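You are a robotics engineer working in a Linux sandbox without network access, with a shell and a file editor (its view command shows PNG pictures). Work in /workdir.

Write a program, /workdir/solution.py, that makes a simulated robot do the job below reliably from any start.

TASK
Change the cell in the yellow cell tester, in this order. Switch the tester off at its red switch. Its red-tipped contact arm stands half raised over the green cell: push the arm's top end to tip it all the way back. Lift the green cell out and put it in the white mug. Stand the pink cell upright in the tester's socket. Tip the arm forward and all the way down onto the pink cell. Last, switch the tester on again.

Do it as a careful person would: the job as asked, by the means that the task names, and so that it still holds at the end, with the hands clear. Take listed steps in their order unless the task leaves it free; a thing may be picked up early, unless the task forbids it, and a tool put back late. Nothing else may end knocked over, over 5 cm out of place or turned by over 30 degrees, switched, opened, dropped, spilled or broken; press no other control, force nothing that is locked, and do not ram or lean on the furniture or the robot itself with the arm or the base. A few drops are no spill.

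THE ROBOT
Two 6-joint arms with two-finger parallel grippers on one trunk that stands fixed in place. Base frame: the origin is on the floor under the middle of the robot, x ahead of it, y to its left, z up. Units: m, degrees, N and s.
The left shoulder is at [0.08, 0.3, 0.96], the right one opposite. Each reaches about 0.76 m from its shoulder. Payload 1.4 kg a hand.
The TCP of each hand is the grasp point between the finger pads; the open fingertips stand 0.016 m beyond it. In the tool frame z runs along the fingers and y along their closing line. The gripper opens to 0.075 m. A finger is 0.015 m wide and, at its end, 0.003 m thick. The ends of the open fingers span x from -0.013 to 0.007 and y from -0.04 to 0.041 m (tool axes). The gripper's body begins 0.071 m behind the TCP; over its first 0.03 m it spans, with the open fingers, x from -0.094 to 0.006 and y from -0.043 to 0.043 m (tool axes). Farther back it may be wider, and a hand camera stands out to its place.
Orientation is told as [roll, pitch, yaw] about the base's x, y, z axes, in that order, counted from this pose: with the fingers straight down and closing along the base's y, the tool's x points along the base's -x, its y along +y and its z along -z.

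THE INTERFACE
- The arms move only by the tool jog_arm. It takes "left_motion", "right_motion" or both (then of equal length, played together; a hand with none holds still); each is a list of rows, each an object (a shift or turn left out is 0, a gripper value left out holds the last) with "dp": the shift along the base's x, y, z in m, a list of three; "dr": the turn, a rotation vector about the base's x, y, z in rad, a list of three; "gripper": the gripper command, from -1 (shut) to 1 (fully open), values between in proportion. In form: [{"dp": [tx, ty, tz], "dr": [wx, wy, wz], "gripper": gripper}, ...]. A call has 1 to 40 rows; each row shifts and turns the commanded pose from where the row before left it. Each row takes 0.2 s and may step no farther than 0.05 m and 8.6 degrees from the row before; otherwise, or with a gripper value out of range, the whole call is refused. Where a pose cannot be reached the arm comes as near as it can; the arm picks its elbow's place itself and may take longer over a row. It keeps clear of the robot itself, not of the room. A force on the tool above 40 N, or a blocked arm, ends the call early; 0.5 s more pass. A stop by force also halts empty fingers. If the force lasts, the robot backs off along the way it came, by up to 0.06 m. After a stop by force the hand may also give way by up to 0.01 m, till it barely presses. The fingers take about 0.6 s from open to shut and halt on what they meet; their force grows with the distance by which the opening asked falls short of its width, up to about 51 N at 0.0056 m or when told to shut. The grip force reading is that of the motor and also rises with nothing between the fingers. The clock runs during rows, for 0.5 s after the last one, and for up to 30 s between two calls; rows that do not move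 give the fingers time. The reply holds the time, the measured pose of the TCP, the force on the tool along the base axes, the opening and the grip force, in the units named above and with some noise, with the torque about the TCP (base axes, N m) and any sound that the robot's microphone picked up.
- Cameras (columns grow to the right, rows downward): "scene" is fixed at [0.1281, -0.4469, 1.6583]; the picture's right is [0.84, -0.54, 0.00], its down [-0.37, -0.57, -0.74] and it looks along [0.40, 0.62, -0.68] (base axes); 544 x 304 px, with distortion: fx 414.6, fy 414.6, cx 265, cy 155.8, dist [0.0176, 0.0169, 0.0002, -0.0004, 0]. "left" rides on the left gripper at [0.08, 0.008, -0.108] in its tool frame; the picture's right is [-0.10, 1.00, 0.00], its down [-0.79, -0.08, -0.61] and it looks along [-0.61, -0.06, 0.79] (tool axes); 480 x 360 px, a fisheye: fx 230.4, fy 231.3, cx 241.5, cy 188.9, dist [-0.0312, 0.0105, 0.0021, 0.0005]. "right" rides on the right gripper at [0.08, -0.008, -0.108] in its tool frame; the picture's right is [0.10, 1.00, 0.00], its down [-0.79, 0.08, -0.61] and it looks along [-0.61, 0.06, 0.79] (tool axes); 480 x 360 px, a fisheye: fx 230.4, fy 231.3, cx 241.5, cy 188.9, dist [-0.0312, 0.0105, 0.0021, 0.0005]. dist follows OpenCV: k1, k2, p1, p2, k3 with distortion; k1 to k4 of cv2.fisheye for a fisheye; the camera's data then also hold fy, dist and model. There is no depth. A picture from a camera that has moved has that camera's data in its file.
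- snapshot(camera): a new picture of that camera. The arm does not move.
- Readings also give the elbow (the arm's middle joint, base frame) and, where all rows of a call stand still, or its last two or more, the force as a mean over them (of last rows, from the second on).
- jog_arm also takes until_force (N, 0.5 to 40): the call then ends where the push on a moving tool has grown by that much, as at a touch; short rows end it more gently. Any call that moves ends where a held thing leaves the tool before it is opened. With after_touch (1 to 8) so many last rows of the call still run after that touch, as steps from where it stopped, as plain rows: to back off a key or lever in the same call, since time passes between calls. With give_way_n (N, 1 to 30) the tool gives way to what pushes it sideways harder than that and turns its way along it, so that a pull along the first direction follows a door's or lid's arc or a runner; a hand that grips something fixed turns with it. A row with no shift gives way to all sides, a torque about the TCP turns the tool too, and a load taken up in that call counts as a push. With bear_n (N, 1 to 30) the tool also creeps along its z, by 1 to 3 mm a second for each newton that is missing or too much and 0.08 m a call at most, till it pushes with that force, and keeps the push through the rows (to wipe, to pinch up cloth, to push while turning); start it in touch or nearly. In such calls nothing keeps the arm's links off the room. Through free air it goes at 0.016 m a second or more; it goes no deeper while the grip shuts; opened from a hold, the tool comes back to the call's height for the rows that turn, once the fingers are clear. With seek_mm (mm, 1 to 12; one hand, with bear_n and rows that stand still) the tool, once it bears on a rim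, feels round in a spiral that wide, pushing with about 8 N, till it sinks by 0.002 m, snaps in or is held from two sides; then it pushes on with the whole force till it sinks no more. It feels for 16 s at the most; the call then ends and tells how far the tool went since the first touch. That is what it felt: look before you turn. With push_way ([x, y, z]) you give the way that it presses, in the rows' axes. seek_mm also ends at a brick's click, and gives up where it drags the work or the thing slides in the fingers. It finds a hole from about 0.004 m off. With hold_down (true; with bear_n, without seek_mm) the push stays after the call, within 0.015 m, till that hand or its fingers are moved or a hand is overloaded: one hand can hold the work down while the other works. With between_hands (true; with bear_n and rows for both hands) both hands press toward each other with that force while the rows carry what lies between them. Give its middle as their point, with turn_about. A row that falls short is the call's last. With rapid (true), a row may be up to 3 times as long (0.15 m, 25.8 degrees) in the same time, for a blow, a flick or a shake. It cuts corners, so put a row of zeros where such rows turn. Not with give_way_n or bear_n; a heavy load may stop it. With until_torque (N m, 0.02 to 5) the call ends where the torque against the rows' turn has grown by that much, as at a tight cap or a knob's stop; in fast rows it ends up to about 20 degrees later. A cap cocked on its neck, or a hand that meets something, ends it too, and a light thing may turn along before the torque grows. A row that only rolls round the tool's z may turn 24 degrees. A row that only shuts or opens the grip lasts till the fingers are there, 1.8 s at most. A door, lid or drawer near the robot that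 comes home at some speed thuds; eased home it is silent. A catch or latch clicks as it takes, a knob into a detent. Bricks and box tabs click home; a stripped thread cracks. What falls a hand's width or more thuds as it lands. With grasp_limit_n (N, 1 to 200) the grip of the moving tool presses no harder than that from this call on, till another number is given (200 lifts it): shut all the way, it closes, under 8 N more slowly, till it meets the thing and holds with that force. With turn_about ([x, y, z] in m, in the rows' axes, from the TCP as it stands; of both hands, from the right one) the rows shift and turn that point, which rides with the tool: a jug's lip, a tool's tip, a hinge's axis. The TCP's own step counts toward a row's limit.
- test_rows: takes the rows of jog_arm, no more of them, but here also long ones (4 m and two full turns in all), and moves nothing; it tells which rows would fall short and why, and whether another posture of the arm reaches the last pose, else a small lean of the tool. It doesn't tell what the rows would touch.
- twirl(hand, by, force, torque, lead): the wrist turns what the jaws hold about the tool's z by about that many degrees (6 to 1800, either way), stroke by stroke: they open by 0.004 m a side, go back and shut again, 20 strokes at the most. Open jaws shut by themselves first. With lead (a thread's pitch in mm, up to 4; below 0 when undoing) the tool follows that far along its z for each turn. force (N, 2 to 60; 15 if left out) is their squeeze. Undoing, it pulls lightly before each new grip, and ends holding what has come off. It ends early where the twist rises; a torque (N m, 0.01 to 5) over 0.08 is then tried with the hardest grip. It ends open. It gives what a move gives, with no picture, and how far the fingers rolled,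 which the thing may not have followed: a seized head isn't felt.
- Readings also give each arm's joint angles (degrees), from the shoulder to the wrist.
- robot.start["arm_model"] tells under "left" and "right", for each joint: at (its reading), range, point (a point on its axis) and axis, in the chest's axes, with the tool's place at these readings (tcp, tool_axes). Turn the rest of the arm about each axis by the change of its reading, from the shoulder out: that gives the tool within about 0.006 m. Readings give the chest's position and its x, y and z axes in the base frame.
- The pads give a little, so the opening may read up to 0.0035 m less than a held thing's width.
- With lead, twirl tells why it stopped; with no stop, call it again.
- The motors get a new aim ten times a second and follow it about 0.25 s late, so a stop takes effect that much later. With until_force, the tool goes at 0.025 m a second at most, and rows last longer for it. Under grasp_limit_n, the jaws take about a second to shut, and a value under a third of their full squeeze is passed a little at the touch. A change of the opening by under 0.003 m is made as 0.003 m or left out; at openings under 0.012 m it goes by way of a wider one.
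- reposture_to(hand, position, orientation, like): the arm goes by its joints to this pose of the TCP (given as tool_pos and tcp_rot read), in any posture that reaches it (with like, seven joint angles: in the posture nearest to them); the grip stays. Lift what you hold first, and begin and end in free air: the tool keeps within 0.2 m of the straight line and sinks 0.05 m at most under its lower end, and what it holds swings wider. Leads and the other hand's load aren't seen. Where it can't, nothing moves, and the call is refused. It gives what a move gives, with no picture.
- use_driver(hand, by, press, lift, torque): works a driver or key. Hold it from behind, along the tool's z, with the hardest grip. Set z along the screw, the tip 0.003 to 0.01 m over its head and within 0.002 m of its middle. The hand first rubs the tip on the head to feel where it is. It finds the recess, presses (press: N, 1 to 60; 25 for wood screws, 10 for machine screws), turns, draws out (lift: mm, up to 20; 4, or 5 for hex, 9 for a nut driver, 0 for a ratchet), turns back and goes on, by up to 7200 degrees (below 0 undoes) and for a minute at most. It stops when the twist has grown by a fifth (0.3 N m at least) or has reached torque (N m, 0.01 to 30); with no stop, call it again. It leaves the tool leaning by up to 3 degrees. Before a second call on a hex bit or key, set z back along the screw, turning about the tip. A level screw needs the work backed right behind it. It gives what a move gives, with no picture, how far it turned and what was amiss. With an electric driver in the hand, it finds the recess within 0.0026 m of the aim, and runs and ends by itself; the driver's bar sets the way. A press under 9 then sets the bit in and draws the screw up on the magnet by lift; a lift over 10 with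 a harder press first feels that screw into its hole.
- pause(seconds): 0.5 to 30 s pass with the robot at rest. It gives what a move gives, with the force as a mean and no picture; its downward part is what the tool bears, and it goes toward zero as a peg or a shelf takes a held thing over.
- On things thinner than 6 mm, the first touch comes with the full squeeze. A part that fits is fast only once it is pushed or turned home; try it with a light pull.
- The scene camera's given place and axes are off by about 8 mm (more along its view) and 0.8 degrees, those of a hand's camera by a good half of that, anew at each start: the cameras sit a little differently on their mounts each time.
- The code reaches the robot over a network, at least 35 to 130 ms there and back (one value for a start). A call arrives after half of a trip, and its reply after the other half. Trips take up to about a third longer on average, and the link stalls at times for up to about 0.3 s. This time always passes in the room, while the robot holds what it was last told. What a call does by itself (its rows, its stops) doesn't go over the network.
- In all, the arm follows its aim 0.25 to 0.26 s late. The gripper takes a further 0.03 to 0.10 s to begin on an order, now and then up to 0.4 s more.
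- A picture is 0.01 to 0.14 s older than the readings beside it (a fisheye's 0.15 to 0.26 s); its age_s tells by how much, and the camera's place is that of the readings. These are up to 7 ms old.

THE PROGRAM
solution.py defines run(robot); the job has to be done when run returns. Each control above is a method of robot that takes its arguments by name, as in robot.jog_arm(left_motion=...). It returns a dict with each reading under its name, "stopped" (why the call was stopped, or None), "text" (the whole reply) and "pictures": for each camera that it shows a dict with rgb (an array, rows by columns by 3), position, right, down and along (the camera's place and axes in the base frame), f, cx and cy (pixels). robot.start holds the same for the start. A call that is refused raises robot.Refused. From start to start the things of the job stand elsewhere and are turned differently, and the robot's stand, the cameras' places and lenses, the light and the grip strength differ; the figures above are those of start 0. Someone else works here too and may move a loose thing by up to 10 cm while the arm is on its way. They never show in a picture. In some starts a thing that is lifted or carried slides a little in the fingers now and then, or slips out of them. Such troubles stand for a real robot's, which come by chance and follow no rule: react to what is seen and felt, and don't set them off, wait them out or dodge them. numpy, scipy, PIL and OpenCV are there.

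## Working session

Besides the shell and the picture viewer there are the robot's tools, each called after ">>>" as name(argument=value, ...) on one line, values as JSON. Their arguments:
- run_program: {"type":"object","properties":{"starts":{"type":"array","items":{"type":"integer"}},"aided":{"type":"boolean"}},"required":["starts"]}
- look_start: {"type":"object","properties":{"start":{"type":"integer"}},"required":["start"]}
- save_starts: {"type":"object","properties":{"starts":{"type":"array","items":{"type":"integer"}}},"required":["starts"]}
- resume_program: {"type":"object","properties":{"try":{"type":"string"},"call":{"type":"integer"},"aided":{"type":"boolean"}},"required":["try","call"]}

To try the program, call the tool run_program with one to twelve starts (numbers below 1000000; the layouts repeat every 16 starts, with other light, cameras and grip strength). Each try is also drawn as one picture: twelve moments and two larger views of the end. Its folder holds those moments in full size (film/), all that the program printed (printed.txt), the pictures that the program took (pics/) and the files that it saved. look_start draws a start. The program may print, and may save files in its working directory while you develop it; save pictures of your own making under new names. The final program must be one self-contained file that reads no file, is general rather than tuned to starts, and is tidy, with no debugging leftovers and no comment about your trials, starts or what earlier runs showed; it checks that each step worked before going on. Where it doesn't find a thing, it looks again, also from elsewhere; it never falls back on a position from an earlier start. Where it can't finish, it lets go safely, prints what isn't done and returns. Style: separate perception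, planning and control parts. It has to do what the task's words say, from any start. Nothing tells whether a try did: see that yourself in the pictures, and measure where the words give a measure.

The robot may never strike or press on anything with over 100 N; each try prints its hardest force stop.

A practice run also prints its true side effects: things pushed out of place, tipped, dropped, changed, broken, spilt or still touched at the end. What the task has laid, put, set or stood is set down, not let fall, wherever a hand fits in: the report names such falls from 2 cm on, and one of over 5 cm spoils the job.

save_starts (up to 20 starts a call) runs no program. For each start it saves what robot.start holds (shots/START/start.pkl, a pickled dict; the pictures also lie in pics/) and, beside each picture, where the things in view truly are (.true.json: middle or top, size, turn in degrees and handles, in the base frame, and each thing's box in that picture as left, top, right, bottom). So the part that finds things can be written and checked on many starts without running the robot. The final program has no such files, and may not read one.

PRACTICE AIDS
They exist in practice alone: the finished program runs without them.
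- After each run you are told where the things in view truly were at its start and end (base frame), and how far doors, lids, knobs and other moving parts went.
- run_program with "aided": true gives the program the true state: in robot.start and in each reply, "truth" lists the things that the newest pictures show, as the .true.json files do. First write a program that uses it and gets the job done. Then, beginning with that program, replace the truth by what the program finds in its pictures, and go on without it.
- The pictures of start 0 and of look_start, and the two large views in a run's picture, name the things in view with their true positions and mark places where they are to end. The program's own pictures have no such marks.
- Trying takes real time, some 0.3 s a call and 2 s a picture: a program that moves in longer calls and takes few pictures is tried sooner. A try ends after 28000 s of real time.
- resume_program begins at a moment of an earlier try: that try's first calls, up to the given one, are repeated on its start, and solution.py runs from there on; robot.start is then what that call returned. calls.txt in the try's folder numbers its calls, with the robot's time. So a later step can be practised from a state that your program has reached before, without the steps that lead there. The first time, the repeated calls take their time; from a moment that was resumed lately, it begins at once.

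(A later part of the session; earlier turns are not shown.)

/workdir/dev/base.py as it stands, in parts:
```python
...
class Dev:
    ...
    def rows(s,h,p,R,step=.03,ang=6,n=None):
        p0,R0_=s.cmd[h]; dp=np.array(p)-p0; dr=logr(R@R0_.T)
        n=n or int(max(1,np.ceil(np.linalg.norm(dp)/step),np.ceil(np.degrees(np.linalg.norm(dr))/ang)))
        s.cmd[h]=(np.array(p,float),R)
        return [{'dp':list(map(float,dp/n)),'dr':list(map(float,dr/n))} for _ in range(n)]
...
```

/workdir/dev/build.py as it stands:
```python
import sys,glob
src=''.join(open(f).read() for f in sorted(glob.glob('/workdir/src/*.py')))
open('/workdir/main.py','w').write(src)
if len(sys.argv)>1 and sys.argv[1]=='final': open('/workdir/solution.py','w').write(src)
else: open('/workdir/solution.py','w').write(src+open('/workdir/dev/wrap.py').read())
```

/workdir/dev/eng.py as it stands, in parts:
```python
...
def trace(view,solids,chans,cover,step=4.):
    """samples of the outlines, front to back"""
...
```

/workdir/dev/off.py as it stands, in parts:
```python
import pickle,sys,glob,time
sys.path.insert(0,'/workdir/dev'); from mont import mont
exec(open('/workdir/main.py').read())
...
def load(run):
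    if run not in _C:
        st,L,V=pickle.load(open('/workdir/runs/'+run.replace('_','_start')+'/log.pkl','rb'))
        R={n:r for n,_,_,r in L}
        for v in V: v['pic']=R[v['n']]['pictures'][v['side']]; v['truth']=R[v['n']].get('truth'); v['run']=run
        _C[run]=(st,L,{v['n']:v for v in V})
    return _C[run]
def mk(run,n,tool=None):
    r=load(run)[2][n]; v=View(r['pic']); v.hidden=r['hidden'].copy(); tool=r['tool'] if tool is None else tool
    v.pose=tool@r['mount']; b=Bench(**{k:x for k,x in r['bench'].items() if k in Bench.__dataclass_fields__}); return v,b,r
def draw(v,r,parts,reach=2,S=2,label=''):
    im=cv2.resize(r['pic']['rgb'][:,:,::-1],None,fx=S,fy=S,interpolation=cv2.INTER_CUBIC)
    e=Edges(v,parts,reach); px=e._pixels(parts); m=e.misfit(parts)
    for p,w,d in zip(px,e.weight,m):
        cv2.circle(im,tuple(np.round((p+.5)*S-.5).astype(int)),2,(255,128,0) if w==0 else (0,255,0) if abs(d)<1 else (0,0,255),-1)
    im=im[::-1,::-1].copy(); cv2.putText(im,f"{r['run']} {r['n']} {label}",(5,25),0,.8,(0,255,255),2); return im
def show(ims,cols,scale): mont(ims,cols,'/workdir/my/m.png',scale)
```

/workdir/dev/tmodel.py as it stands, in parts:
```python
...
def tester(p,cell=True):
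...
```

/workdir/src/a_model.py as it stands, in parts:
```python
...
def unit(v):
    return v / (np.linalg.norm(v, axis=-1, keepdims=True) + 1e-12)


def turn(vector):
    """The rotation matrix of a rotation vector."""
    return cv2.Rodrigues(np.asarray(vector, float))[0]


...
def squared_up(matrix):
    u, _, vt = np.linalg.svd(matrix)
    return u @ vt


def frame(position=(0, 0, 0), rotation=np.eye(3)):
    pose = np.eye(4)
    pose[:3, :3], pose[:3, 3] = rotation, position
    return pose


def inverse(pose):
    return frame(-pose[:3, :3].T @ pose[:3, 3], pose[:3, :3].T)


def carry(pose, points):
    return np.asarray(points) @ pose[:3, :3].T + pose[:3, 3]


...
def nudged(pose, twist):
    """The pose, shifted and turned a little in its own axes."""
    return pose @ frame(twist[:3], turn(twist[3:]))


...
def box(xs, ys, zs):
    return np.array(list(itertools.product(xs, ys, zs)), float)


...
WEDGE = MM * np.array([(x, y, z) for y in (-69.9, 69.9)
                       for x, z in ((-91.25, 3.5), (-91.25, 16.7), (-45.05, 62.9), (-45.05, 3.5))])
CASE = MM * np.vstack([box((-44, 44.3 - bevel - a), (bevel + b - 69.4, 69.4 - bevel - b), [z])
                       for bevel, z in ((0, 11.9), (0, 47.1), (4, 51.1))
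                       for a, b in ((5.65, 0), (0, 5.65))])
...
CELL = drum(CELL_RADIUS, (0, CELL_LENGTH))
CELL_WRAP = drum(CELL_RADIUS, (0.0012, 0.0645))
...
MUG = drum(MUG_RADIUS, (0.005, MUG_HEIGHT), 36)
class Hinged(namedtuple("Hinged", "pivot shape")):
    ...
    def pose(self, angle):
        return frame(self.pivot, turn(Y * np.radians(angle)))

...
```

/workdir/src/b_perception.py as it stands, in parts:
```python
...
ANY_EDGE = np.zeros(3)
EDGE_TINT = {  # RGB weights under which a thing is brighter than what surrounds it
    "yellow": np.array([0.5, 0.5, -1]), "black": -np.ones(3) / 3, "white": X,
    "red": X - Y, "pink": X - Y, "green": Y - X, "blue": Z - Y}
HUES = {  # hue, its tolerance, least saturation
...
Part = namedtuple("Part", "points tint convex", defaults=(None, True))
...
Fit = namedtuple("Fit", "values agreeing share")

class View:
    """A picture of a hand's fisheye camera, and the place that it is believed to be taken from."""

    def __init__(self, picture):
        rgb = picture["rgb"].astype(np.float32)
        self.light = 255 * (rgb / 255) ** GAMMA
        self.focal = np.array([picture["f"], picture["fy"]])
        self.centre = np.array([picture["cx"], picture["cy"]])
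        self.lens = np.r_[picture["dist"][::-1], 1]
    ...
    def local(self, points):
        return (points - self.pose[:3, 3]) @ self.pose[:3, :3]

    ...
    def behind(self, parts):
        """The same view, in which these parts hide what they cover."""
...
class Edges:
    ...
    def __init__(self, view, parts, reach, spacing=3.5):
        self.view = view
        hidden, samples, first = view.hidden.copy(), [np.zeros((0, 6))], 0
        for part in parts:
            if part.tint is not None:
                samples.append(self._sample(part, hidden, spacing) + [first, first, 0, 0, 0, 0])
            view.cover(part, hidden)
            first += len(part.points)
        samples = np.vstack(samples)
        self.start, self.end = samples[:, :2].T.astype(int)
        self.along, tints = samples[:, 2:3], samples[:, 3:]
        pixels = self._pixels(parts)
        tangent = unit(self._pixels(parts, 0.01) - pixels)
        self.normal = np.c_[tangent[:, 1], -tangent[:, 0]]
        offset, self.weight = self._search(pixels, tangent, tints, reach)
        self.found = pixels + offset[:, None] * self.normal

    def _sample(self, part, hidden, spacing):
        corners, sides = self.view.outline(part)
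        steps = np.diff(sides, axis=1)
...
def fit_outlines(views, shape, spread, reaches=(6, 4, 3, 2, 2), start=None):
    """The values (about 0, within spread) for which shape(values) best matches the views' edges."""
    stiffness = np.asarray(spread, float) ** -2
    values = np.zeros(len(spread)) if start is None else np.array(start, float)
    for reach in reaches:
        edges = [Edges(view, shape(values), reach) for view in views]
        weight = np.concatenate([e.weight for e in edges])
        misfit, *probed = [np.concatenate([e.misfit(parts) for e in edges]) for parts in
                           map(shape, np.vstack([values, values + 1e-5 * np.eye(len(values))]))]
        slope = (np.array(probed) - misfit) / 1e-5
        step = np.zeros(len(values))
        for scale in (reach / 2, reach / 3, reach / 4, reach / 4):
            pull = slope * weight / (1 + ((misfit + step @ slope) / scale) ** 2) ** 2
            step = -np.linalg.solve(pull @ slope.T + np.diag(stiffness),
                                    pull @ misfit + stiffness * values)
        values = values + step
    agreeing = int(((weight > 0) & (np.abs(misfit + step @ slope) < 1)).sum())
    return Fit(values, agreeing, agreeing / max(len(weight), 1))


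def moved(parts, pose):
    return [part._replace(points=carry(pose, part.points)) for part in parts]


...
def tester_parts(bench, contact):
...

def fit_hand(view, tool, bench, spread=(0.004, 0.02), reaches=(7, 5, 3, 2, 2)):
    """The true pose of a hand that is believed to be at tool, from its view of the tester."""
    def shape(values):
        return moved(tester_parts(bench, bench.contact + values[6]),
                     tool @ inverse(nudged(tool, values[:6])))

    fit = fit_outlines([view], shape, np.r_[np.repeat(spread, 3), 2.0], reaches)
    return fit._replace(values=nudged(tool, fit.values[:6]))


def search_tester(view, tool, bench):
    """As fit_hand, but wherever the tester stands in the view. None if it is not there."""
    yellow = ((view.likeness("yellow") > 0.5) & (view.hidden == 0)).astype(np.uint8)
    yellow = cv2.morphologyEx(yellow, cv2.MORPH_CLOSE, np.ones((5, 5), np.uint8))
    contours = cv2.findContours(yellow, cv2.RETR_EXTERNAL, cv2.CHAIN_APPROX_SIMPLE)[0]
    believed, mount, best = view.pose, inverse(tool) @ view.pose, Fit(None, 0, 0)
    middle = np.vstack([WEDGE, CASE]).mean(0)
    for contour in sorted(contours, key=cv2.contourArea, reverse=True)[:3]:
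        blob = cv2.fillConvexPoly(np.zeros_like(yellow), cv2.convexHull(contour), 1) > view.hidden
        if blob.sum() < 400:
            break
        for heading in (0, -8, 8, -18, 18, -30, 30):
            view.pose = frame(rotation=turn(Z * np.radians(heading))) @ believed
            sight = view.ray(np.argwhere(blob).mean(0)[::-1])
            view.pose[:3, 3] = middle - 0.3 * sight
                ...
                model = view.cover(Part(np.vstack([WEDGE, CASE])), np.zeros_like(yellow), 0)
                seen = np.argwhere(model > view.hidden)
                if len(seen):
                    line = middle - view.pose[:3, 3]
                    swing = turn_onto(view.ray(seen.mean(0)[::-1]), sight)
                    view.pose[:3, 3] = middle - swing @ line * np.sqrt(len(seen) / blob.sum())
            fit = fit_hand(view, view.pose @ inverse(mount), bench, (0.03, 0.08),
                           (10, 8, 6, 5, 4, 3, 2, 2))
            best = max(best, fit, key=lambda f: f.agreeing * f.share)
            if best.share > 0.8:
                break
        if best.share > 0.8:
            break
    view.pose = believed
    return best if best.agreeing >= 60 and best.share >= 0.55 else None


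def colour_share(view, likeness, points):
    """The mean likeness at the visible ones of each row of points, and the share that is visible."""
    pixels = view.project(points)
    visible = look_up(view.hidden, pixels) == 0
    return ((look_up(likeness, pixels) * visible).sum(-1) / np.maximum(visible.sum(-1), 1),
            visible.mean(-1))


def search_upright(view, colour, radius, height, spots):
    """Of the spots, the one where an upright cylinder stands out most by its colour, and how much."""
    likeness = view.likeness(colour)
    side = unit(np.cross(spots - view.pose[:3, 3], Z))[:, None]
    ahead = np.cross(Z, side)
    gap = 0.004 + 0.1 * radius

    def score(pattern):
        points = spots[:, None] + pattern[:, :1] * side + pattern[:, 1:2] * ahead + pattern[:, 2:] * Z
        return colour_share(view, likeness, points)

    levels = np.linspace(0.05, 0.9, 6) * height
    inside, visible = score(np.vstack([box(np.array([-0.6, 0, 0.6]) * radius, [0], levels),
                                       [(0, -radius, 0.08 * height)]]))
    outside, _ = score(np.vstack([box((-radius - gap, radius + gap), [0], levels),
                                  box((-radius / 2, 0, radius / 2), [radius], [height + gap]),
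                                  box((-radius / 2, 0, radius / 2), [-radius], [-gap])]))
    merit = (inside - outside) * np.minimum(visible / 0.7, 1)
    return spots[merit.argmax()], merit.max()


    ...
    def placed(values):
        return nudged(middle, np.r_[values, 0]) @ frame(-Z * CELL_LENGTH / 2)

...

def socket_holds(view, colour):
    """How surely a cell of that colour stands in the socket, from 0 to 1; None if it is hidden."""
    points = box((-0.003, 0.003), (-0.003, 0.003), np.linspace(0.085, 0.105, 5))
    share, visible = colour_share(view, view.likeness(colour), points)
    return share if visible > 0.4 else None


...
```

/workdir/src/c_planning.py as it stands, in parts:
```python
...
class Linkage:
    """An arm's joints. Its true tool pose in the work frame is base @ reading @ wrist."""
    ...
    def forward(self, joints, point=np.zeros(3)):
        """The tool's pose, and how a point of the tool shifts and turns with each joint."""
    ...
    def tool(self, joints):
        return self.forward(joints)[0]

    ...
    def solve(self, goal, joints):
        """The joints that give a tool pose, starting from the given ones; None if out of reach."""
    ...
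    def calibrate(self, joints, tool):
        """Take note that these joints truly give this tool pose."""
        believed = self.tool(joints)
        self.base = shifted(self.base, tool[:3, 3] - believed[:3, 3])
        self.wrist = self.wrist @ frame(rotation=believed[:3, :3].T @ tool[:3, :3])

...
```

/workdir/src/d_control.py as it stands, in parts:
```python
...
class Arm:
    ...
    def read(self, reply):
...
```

View /workdir/my/m.png

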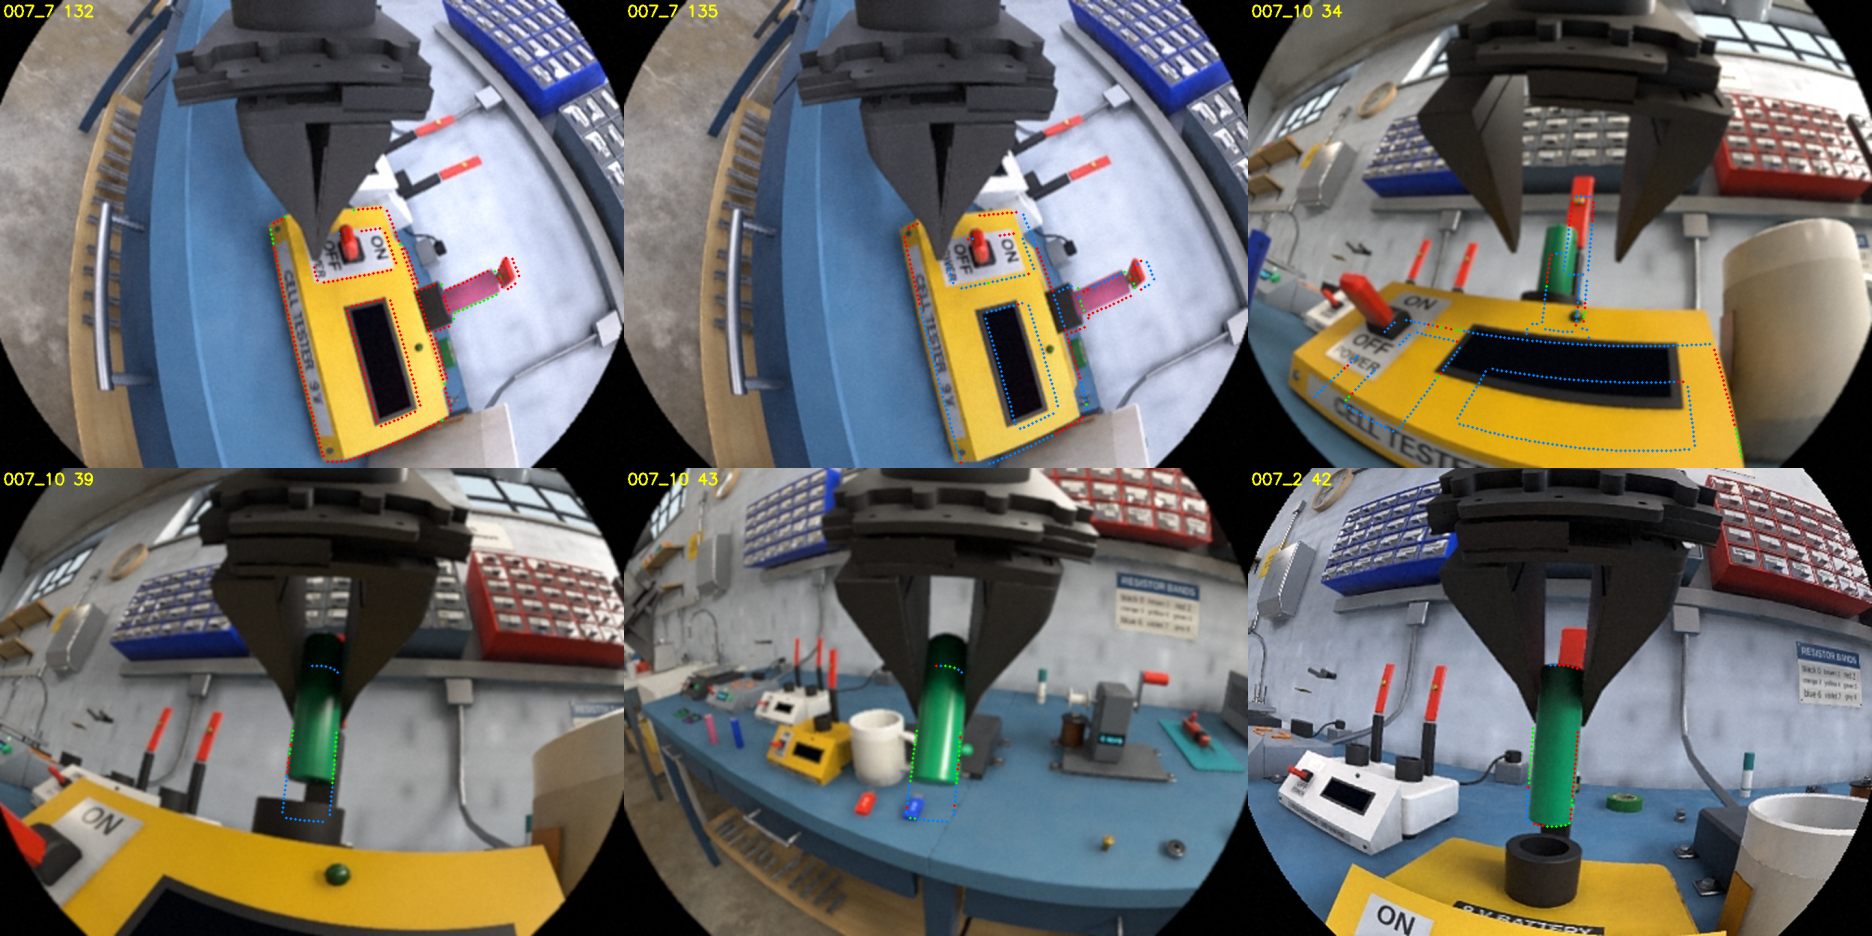

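```bash
cd /workdir; python3 - <<'E'
import sys; sys.path.insert(0,'/workdir/dev'); from ed import *
sub('c_','self.wrist = self.wrist @ frame(rotation=believed[:3, :3].T @ tool[:3, :3])','self.wrist = frame(rotation=squared_up(self.wrist[:3, :3] @ believed[:3, :3].T @ tool[:3, :3]))')
sub('b_','"blue": Z - Y}','"blue": 0.3 * Z - Y}',
'''        self.found = pixels + offset[:, None] * self.normal
''','''        self.found = pixels + offset[:, None] * self.normal
        points = np.vstack([part.points for part in parts])[self.start]
        self.leeway = np.maximum(1, 0.0005 * view.focal[0] / np.linalg.norm(view.local(points), axis=1))
''','''    agreeing = int(((weight > 0) & (np.abs(misfit + step @ slope) < 1)).sum())''','''    leeway = np.concatenate([e.leeway for e in edges])
    agreeing = int(((weight > 0) & (np.abs(misfit + step @ slope) < leeway)).sum())''')
cut('b_','def search_upright(','def socket_holds','''def search_upright(view, colour, radius, height, spots, in_sight):
    """Of the spots, the one where an upright cylinder stands out most by its colour, and how much."""
    likeness = view.likeness(colour)
    side = unit(np.cross(spots - view.pose[:3, 3], Z))[:, None]
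    ahead = np.cross(Z, side)
    gap = 0.004 + 0.1 * radius

    def score(pattern):
        points = spots[:, None] + pattern[:, :1] * side + pattern[:, 1:2] * ahead + pattern[:, 2:] * Z
        return colour_share(view, likeness, points)

    levels = np.linspace(0.05, 0.9, 6) * height
    inside, visible = score(np.vstack([box(np.array([-0.6, 0, 0.6]) * radius, [0], levels),
                                       [(0, -radius, 0.08 * height)]]))
    outside, _ = score(np.vstack([box((-radius - gap, radius + gap), [0], levels),
                                  box((-radius / 2, 0, radius / 2), [radius], [height + gap]),
                                  box((-radius / 2, 0, radius / 2), [-radius], [-gap])]))
    merit = (inside - outside) * np.minimum(visible / in_sight, 1)
    return spots[merit.argmax()], merit.max()


def fit_solid(views, colour, placed, spread, hiding=(), start=None, reaches=(7, 5, 3)):
    """Fit the solid placed(values): first to the edges of its colour, then closely to any edge."""
    rough = fit_outlines(views, lambda v: [*hiding, Part(placed(v), EDGE_TINT[colour])], spread,
                         reaches, start)
    return fit_outlines(views, lambda v: [*hiding, Part(placed(v), ANY_EDGE)], spread, (2, 2),
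                        rough.values)


def find_upright(view, colour, near=None):
    """The fit of where the mug (white) or a cell stands on the bench, or None."""
    solid, pitch = (MUG, 0.008) if colour == "white" else (CELL_WRAP, 0.004)

    def fit_at(spot):
        in_front = np.linalg.norm(view.pose[:2, 3]) < np.linalg.norm(view.pose[:2, 3] - spot[:2])
        fit = fit_solid([view], colour, lambda shift: solid + spot + shift, (0.008, 0.008, 0.002),
                        [Part(np.vstack([WEDGE, CASE]))] * int(in_front))
        return fit._replace(values=spot + fit.values)

    if near is None:
        spots = box(np.arange(-0.25, 0.15, pitch), np.arange(-0.4, 0.5, pitch), [0])
    else:
        spots = near * [1, 1, 0] + box(*[np.arange(-0.024, 0.025, pitch / 2)] * 2, [0])
    spot, merit = search_upright(view, colour, solid[:, 0].max(), solid[:, 2].max(), spots,
                                 0.7 if near is None else 0.3)
    if merit < (0.5 if near is None else 0.25):
        return None
    fit = max(map(fit_at, [spot] if near is None else [spot, near * [1, 1, 0]]), key=worth)
    return fit if fit.share > 0.65 and fit.agreeing > 12 else None


def fit_held(views, colour, tool, load):
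    """The pose in the tool frame of a cell's foot, which was at load but may have slid; or None."""
    def foot(values):
        return frame(values[:3], turn(np.r_[values[3:], 0])) @ load

    best = Fit(None, 0, 0)
    for slide, swing in itertools.product((0, 0.008, -0.008, 0.016, -0.016), (0, 0.25, -0.25)):
        start = np.r_[-slide * load[:3, 2], 0, swing]
        fit = fit_solid(views, colour, lambda v: carry(tool @ foot(v), CELL_WRAP),
                        (0.006, 0.0015, 0.006, 0.03, 0.15), start=start)
        best = max(best, fit, key=worth)
        if best.share > 0.88:
            break
    return foot(best.values) if best.share > 0.7 and best.agreeing > 20 else None


''')
sub('b_','''class View:''','''def worth(fit):
    return fit.agreeing * fit.share ** 2


class View:''','key=lambda f: f.agreeing * f.share)','key=worth)')
cut('b_','def fit_hand(','def search_tester','''def fit_hand(view, tool, bench, spread=(0.004, 0.02), reaches=(7, 5, 3, 2, 2)):
    """The true pose of a hand that is believed to be at tool, from its view of the tester."""
    def shape(values):
        return moved(tester_parts(bench, bench.contact + values[6]),
                     tool @ inverse(nudged(tool, values[:6])))

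    fit = fit_outlines([view], shape, np.r_[np.repeat(spread, 3), 2.0], reaches)
    return fit._replace(values=nudged(tool, fit.values[:6]))


def track_tester(view, tool, bench):
    """As fit_hand, but with ever wider tries till one fits well. None if none does."""
    best, believed = fit_hand(view, tool, bench), view.pose
    for x, y in itertools.product((0, 0.009, -0.009, 0.018, -0.018), (0, 0.009, -0.009)):
        if best.share > 0.8:
            break
        guess = tool @ frame((x, y, 0))
        view.pose = guess @ inverse(tool) @ believed
        best = max(best, fit_hand(view, guess, bench, (0.008, 0.025), (14, 10, 7, 5, 3, 2, 2)), key=worth)
    view.pose = believed
    return best if best.share > 0.65 and worth(best) > 30 else None


''')
E
python3 dev/build.py; cat > dev/t12.py <<'E'
exec(open('/workdir/dev/off.py').read())
rng=np.random.default_rng(0)
runs=sys.argv[1:]
def things(r):
    T=r['truth']; s=[t for t in T if t['name']=='cell tester socket']
    if not s: return None
    o=np.array(s[0]['top'])-[0,0,.05]; Rz=turn(Z*np.radians(s[0]['yaw']+90))
    return [(t['name'],(np.array(t['centre'])-o)@Rz) for t in T if t['name'] in('lithium cell','blank mug')]
for run in runs:
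    V=load(run)[2]; out=[];bad=[];cell=[]
    for n in V:
        if run=='007_7' and n>128: break
        r=V[n]; tool=nudged(r['tool'],np.r_[rng.normal(0,.004,3),rng.normal(0,.012,3)]); v,b,r=mk(run,n,tool)
        if r['load'] is not None: v=v.behind([Part(carry(tool@r['load'],CELL))])
        f=track_tester(v,tool,b)
        if f is None: bad.append(f'{n}:None'); continue
        d=np.linalg.norm((f.values-r['tool'])[:3,3])*1e3
        if d>2.5 or f.share<.8: bad.append(f'{n}:{d:.1f}/{f.share:.2f}/{f.agreeing}')
        v,b,r=mk(run,n,f.values); th=things(r)
        if th is None: continue
        if r['load'] is not None:
            col='pink' if 'pink' not in b.cells else 'green'
            l0=frame(rng.normal(0,.004)*r['load'][:3,2],turn(Y*rng.normal(0,.1)))@r['load']
            l=fit_held([v],col,f.values,l0)
            if l is None: cell.append(f'{n}:None')
            else:
                c=carry(f.values@l,Z*.033); e=min((c-p for _,p in th),key=np.linalg.norm); cell.append(f'{n}:{e*1e3}')
    print(run,'tester',*bad); print('  held',*cell)
E
python3 dev/t12.py 007_1 007_2 007_7 007_10
```

```text
007_1 tester 99:3.2/0.83/120 110:10.1/0.84/119
  held 42:[-0.6  0.4  0.3] 44:[-0.  -1.1  0.5] 46:[-1.3 -0.4  0.9] 62:[-0.7  1.5 -0.2] 65:[-5.4  3.8 -1. ] 74:[-0.7  0.9  0.3] 78:[-3.5  2.7 23.2]
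007_2 tester 5:6.1/0.88/130 6:2.9/0.87/138 17:3.7/0.86/135 28:2.2/0.76/96 29:3.3/0.86/130 46:4.9/0.94/147 101:5.0/0.73/107 102:5.2/0.83/120 105:2.7/0.85/106 109:6.1/0.87/132 114:17.6/0.69/164 115:3.1/0.87/123 127:None
  held 42:[-0.3  0.3  1. ] 46:[-3.8  0.8  1.5] 47:[ 0.3 -1.9  0.1] 49:[ 0.1 -0.2  0.3] 51:[ 0.1 -0.7  0.8] 68:[-0.8 -0.9  0.4] 71:[-0.5 -0.8  0.9] 77:[0.1 0.4 0.4] 81:[-0.1 -0.3  1.1] 85:None
007_7 tester 6:3.3/0.85/126 17:3.7/0.84/123 52:5.2/0.89/136 54:3.2/0.86/120 117:5.4/0.79/118
  held 48:[ 0.1 -0.6  0.8] 50:[-0.2 -0.9 -0.1] 54:[-1.   0.4  3.8] 55:[-2.1 -0.1  1.6] 57:[-0.5 -0.8  0.2] 59:[-0.9 -0.2  0.1] 81:[-2.5  2.3  0.7] 84:[-1.8  1.6  1.1] 91:[-1.   0.6  1.2] 94:[-1.4  0.5  1.3] 98:None
007_10 tester 5:4.4/0.90/139 30:4.0/0.86/102 34:16.1/0.95/375 36:15.6/0.89/413 39:17.1/0.95/276 41:3.0/0.93/132 44:6.8/0.87/103 46:4.6/0.83/100 47:6.0/0.82/98 48:4.5/0.93/130 49:3.3/0.84/99 50:4.9/0.84/102
  held 39:[1.7 0.9 4.1] 43:None 44:[ 8.1 -0.7 10.1] 46:None 47:[ 2.4 -2.7 10. ] 49:None 50:None
```

```bash
cd /workdir; cat > dev/t13.py <<'E'
exec(open('/workdir/dev/off.py').read())
ims=[]
for run,n,col in [('007_10',43,'green'),('007_10',49,'green'),('007_1',65,'pink')]:
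    v,b,r=mk(run,n); tool=r['tool']; ld=r['load']
    foot=lambda values: frame(values[:3], turn(np.r_[values[3:], 0])) @ ld
    res=[]
    for slide,swing in itertools.product((0,.008,-.008,.016,-.016),(0,.25,-.25)):
        fit=fit_solid([v],col,lambda x:carry(tool@foot(x),CELL_WRAP),(0.006,0.0015,0.006,0.03,0.15),start=np.r_[-slide*ld[:3,2],0,swing]); res.append(fit)
    print([f'{f.share:.2f}' for f in res]); f=max(res,key=worth); print(f.values*1e3)
    im=draw(v,r,[Part(carry(tool@foot(f.values),CELL_WRAP),ANY_EDGE)],2,S=4); ims.append(im[400:1150,650:1250])
show(ims,3,.7)
E
python3 dev/t13.py
```

```text
['0.45', '0.45', '0.45', '0.39', '0.40', '0.46', '0.49', '0.49', '0.49', '0.47', '0.40', '0.36', '0.56', '0.82', '0.64']
[-17.4  -0.5  -3.7   3.7  84.8]
['0.49', '0.48', '0.41', '0.42', '0.40', '0.36', '0.50', '0.48', '0.44', '0.37', '0.48', '0.39', '0.69', '0.84', '0.72']
[-17.3  -0.4  -3.8   2.3  77.3]
['0.80', '0.80', '0.80', '0.57', '0.52', '0.92', '0.92', '0.80', '0.80', '0.84', '0.91', '0.75', '0.80', '0.80', '0.80']
[ 1.7  0.8 -1.8  8.3 77.5]
```

View /workdir/my/m.png

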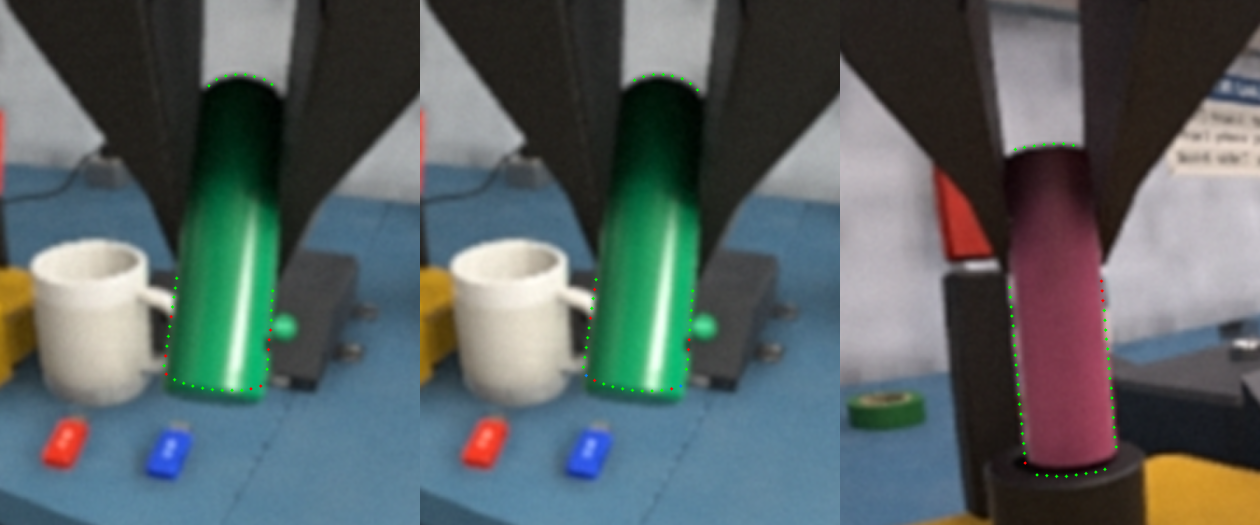

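```bash
cd /workdir; cat > dev/tr.sh <<'E'
#!/bin/bash
# run from to [width] [exclude]
awk -v a=$2 -v b=$3 '{n=substr($1,2)+0} n>=a&&n<=b' /workdir/runs/${1/_/_start}/trace.txt | grep -v "${5:-zzzz}" | sed 's/switch=/s/; s/arm=/a/; s/  */ /g; s/\[ /[/g; s/ \]/]/g' | cut -c1-${4:-140}; echo
E
chmod +x dev/tr.sh; dev/tr.sh 007_1 59 78 125; cat > dev/t14.py <<'E'
exec(open('/workdir/dev/off.py').read())
for run in sys.argv[1:]:
    st,L,V=load(run)
    for side in('left','right'):
        K=Linkage(st,side); rows=[];y=[]; prev=None; s=np.zeros(6); q=K.rest
        for n,name,k,r in L:
            if name=='jog_arm' and side+'_motion' in k:
                q1=np.radians(r[side+'_joint angles'])[K.used]; s=np.clip(s+(q1-q)/np.radians(.15),-1,1); q=q1
            if n in V and V[n]['side']==side and n<100:
                v=V[n]; K.base=frame(rotation=v['base'][:3,:3]); T,J=K.forward(q); rd=K.base@v['reading']
                e=(v['tool']-rd)[:3,3]; near=np.linalg.norm(v['tool'][:3,3])<.2
                if prev and near and prev[3] and np.linalg.norm(rd[:3,3]-prev[2])<.06: rows.append(J[:3]*(s-prev[1])); y.append(e-prev[0])
                prev=(e,s.copy(),rd[:3,3],near)
        if len(rows)>3:
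            A=np.vstack(rows);y=np.concatenate(y); b=np.linalg.solve(A.T@A+.02*np.eye(6),A.T@y)
            print(run,side,len(rows),np.round(np.degrees(b)*100),'rms',round(y.std()*1e3,2),round((y-A@b).std()*1e3,2))
E
python3 dev/t14.py 007_1 007_2 007_7 007_10
```

```text
[59] travel l [0.6 -2.9 152.1] h-30 p60 gap [-0.2 -0.1 2.9] 0.6 F[-6. 4.1 -1.7]
[60] travel r [-119.3 -82. 213.4] h38 p45 gap [-3.1 0. -1.7] 0.7 F[-1.6 -1.8 -0.9]
[61] look r 204 0.95 [1.1 -3.2 1.3] 0.6 | s-0.0 a100.0 c613,-160,873/90 m615,-178,907 c633,-33,987/1 c550,160,893
[62] look l 216 0.92 [1. 1.1 -1.1] 0.4 | s-0.0 a100.0 c613,-160,873/90 m615,-178,907 c633,-33,987/1 c550,160,893
[63] look r 211 0.94 [0.3 -0.5 -0.1] 0.2 | s-0.0 a100.0 c613,-160,873/90 m615,-178,907 c633,-33,987/1 c550,160,893
[63] cell pink [3.6 -2.7 93.7] tilt [-1.2 0.5] moved [2.9 -4. -1.4]
[64] slide l [-0.7 0.6 133.5] h-30 p59 gap [0.5 -0.7 3.1] 0.4 F[7.6 -5. 1.2]
[65] look l 275 0.93 [-0.9 -1.6 -1.] 0.1 | s-0.0 a100.0 c613,-160,873/90 m615,-178,907 c629,-31,968/2 c550,160,893
[66] look r 208 0.95 [-0. -0. 0.] 0.0 | s-0.0 a100.0 c613,-160,873/90 m615,-178,907 c629,-31,968/2 c550,160,893
[66] cell pink [-1.5 -1. 75.1] tilt [0.9 0.2] moved [0.2 -0.3 0.2]
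[73] settle 7 gap [-0.1 0.1 -0.2] 1.2 F[-5.3 4.4 -2.4]
[74] look l 253 0.94 [0.1 0.8 0.9] 0.2 | s-0.0 a100.0 c613,-160,873/90 m615,-178,907 c630,-30,973/2 c550,160,893
[75] look r 205 0.94 [0.1 0. -0.1] 0.1 | s-0.0 a100.0 c613,-160,873/90 m615,-178,907 c630,-30,973/2 c550,160,893
[75] cell pink [0.4 0.5 79.9] tilt [-0.1 -1.2] moved [0.1 -0.2 -0.1]
[76] slide l [-1.5 1.1 103.4] h-30 p59 gap [-0.4 0.5 -2.] 0.2 F[7.4 -4.5 0.7]
[77] press 1 gap [-0.5 0.4 -1.9] 0.2 F[5.9 -3.9 0.5] along 1.9
[78] look l 338 0.95 [-0.6 -1.7 -0.5] 0.2 | s-0.0 a100.0 c613,-160,873/90 m615,-178,907 c630,-32,943/1 c550,160,893

007_1 left 8 [-17.  -4.  -2.  -4.  -3.   7.] rms 1.21 0.54
007_1 right 8 [-12.  -6.   0.  -4.   3. -11.] rms 1.34 0.46
007_2 right 12 [-8. -2.  3.  8.  5.  7.] rms 1.12 0.71
007_7 left 11 [-15.  -7.  -3.  -2.  -3.   6.] rms 1.2 0.42
007_10 left 5 [-13.  -2.  -1.  -3.   1.   4.] rms 1.41 0.23
```

```bash
cd /workdir && ls && wc -l src/*.py dev/*.py && cat src/a_model.py
```

```text
dev
main.py
my
pics
runs
shots
solution.py
src
start0
   177 src/a_model.py
   390 src/b_perception.py
   217 src/c_planning.py
   131 src/d_control.py
   157 src/e_rig.py
   286 src/f_task.py
    37 dev/ba0.py
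    53 dev/base.py
     5 dev/build.py
     9 dev/cam.py
     8 dev/dry.py
    11 dev/ed.py
    95 dev/eng.py
    12 dev/fmodel.py
    31 dev/kin.py
    17 dev/mont.py
    22 dev/off.py
    13 dev/pv.py
     8 dev/summ.py
    15 dev/t1.py
    13 dev/t10.py
    10 dev/t11.py
    28 dev/t12.py
    11 dev/t13.py
    16 dev/t14.py
    14 dev/t2.py
    29 dev/t3.py
    46 dev/t4.py
    20 dev/t5.py
    13 dev/t6.py
    47 dev/t7.py
    16 dev/t8.py
    16 dev/t9.py
    30 dev/tmodel.py
    74 dev/wrap.py
  2077 total
"""Change the cell in the yellow cell tester.

The hand cameras find the tester, the cells and the mug by fitting their outlines. Every picture
of the tester also tells where the hand truly is, which corrects the arm's own readings. All
planning is done in the work frame: its origin lies on the bench under the tester's socket, x
points to the tester's back, z up. Lengths are in metres.
"""
import copy
import itertools
from collections import namedtuple
from dataclasses import dataclass, field

import cv2
import numpy as np
from scipy.spatial import ConvexHull
from scipy.spatial.transform import Rotation

# ------------------------------------------------------------------------------------ geometry

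MM = 0.001
X, Y, Z = np.eye(3)
FINGERS_DOWN = np.diag([-1.0, 1.0, -1.0])


def unit(v):
    return v / (np.linalg.norm(v, axis=-1, keepdims=True) + 1e-12)


def turn(vector):
    """The rotation matrix of a rotation vector."""
    return cv2.Rodrigues(np.asarray(vector, float))[0]


def turn_vector(matrix):
    return Rotation.from_matrix(matrix).as_rotvec()


def turn_onto(a, b):
    """The shortest rotation that takes direction a to direction b."""
    axis = np.cross(a, b)
    return turn(unit(axis) * np.arctan2(np.linalg.norm(axis), a @ b))


def squared_up(matrix):
    u, _, vt = np.linalg.svd(matrix)
    return u @ vt


def frame(position=(0, 0, 0), rotation=np.eye(3)):
    pose = np.eye(4)
    pose[:3, :3], pose[:3, 3] = rotation, position
    return pose


def inverse(pose):
    return frame(-pose[:3, :3].T @ pose[:3, 3], pose[:3, :3].T)


def carry(pose, points):
    return np.asarray(points) @ pose[:3, :3].T + pose[:3, 3]


def shifted(pose, shift):
    return frame(pose[:3, 3] + shift, pose[:3, :3])


def withdrawn(tool, length):
    """The tool pose, drawn back along its fingers."""
    return shifted(tool, -length * tool[:3, 2])


def nudged(pose, twist):
    """The pose, shifted and turned a little in its own axes."""
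    return pose @ frame(twist[:3], turn(twist[3:]))


def pose_gap(goal, pose):
    return np.r_[goal[:3, 3] - pose[:3, 3], turn_vector(goal[:3, :3] @ pose[:3, :3].T)]


def aim(heading, pitch, roll=0):
    """Tool axes with the fingers raised by pitch from straight down, toward a heading (degrees)."""
    return (turn(Z * np.radians(heading)) @ turn(-Y * np.radians(pitch)) @ FINGERS_DOWN
            @ turn(Z * np.radians(roll)))


def headed(rotation, heading):
    """Tool axes, swung about the vertical to a heading."""
    return turn(Z * (np.radians(heading) - np.arctan2(rotation[1, 2], rotation[0, 2]))) @ rotation


def box(xs, ys, zs):
    return np.array(list(itertools.product(xs, ys, zs)), float)


def drum(radius, heights, sides=24):
    angles = np.linspace(0, 2 * np.pi, sides, endpoint=False)
    return np.array([(radius * np.cos(a), radius * np.sin(a), z) for z in heights for a in angles])


# ------------------------------------------------------------------------- shapes of the things

PANEL = frame(MM * np.array([-91.25, 0, 16.7]), turn(-Y * np.pi / 4))
WEDGE = MM * np.array([(x, y, z) for y in (-69.9, 69.9)
                       for x, z in ((-91.25, 3.5), (-91.25, 16.7), (-45.05, 62.9), (-45.05, 3.5))])
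CASE = MM * np.vstack([box((-44, 44.3 - bevel - a), (bevel + b - 69.4, 69.4 - bevel - b), [z])
                       for bevel, z in ((0, 11.9), (0, 47.1), (4, 51.1))
                       for a, b in ((5.65, 0), (0, 5.65))])
LABEL = carry(PANEL, MM * box((7.9, 57.6), (27.1, 54.8), [0.4]))
DISPLAY = carry(PANEL, MM * box((19.8, 45.85), (-56.95, 11.05), (0, 0.65)))
SWITCH_NUT = carry(PANEL, MM * box((25, 39), (34, 48), (0, 6)))
SOCKET_FLOOR, SOCKET_TOP = 0.050, 0.074
COLLAR = drum(16.85 * MM, (51.1 * MM, SOCKET_TOP))
POST = MM * box((31.75, 40.25), (-7.6, 7.6), (51.1, 116))

CELL_RADIUS, CELL_LENGTH = 0.0092, 0.065
CELL = drum(CELL_RADIUS, (0, CELL_LENGTH))
CELL_WRAP = drum(CELL_RADIUS, (0.0012, 0.0645))
MUG_RADIUS, MUG_WALL, MUG_FLOOR, MUG_HEIGHT = 0.040, 0.005, 0.005, 0.096
MUG = drum(MUG_RADIUS, (0.005, MUG_HEIGHT), 36)


class Hinged(namedtuple("Hinged", "pivot shape")):
    """A part that turns about y. At angle 0 it points at the robot, at 90 degrees upward."""

    def pose(self, angle):
        return frame(self.pivot, turn(Y * np.radians(angle)))

    def at(self, angle):
        return carry(self.pose(angle), self.shape)

    def point(self, angle, radius):
        return carry(self.pose(angle), -radius * X)

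    def rise(self, angle):
        """The way its end moves as the angle grows."""
        return self.pose(angle)[:3, 2]


LEVER = Hinged(MM * np.array([-68, 41, 39]), MM * box((-27.5, -8.3), (-5.6, 5.6), (-3, 3)))
LEVER_OFF, LEVER_ON = 23.0, 67.0
CONTACT = Hinged(MM * np.array([36, 0, 122]), MM * box((-66.2, 3.4), (-8.3, 8.3), (-1.5, 2.9)))
CONTACT_DOWN, CONTACT_BACK = 0.0, 100.0
HINGES = {"lever": (LEVER, LEVER_OFF, LEVER_ON), "contact": (CONTACT, CONTACT_DOWN, CONTACT_BACK)}

# The hand in the tool frame. A finger's y counts from its gripping face.
WIDE_OPEN = 0.075
FINGER_OUTLINE = MM * np.array([
    (-56.2, 2.6, -45), (-29.5, 0.9, -12), (-5.8, 0, 15.1), (7, 0, 15.1), (7, 2.7, 15.1),
    (7, 4.5, 6), (7, 6.1, -4), (7, 8.8, -15), (7, 14.4, -28), (7, 19.4, -40), (7, 23.4, -50),
    (7, 23.5, -70)])
FINGER_SECTIONS = MM * np.array([  # z, far x, thickness
    (-68, -80, 23.5), (-50, -61, 23.4), (-28, -43, 14.4), (-12, -29.5, 8.2), (16, -6, 2.8)])
FINGER_NEAR = 0.007
FINGERTIP = np.array([0.0005, 0, 0.015])
PALM = MM * box((-94, 10), (-45, 45), (-101, -66))
MOTOR_AXIS, MOTOR_RADIUS, MOTOR_SPAN = -0.043 * X, 0.033, (-0.27, -0.1)
CAMERA_RADIUS = 0.022


def both_fingers(points, opening):
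    finger = points + Y * opening / 2
    return finger, finger * [1, -1, 1]


@dataclass
class Bench:
    """What is known of the things; cells are given by the pose of their foot."""
    lever: float = LEVER_ON
    contact: float = (CONTACT_DOWN + CONTACT_BACK) / 2
    mug: np.ndarray = None
    cells: dict = field(default_factory=dict)


class Setback(Exception):
    """Something did not go as planned; the step may be tried again."""
```

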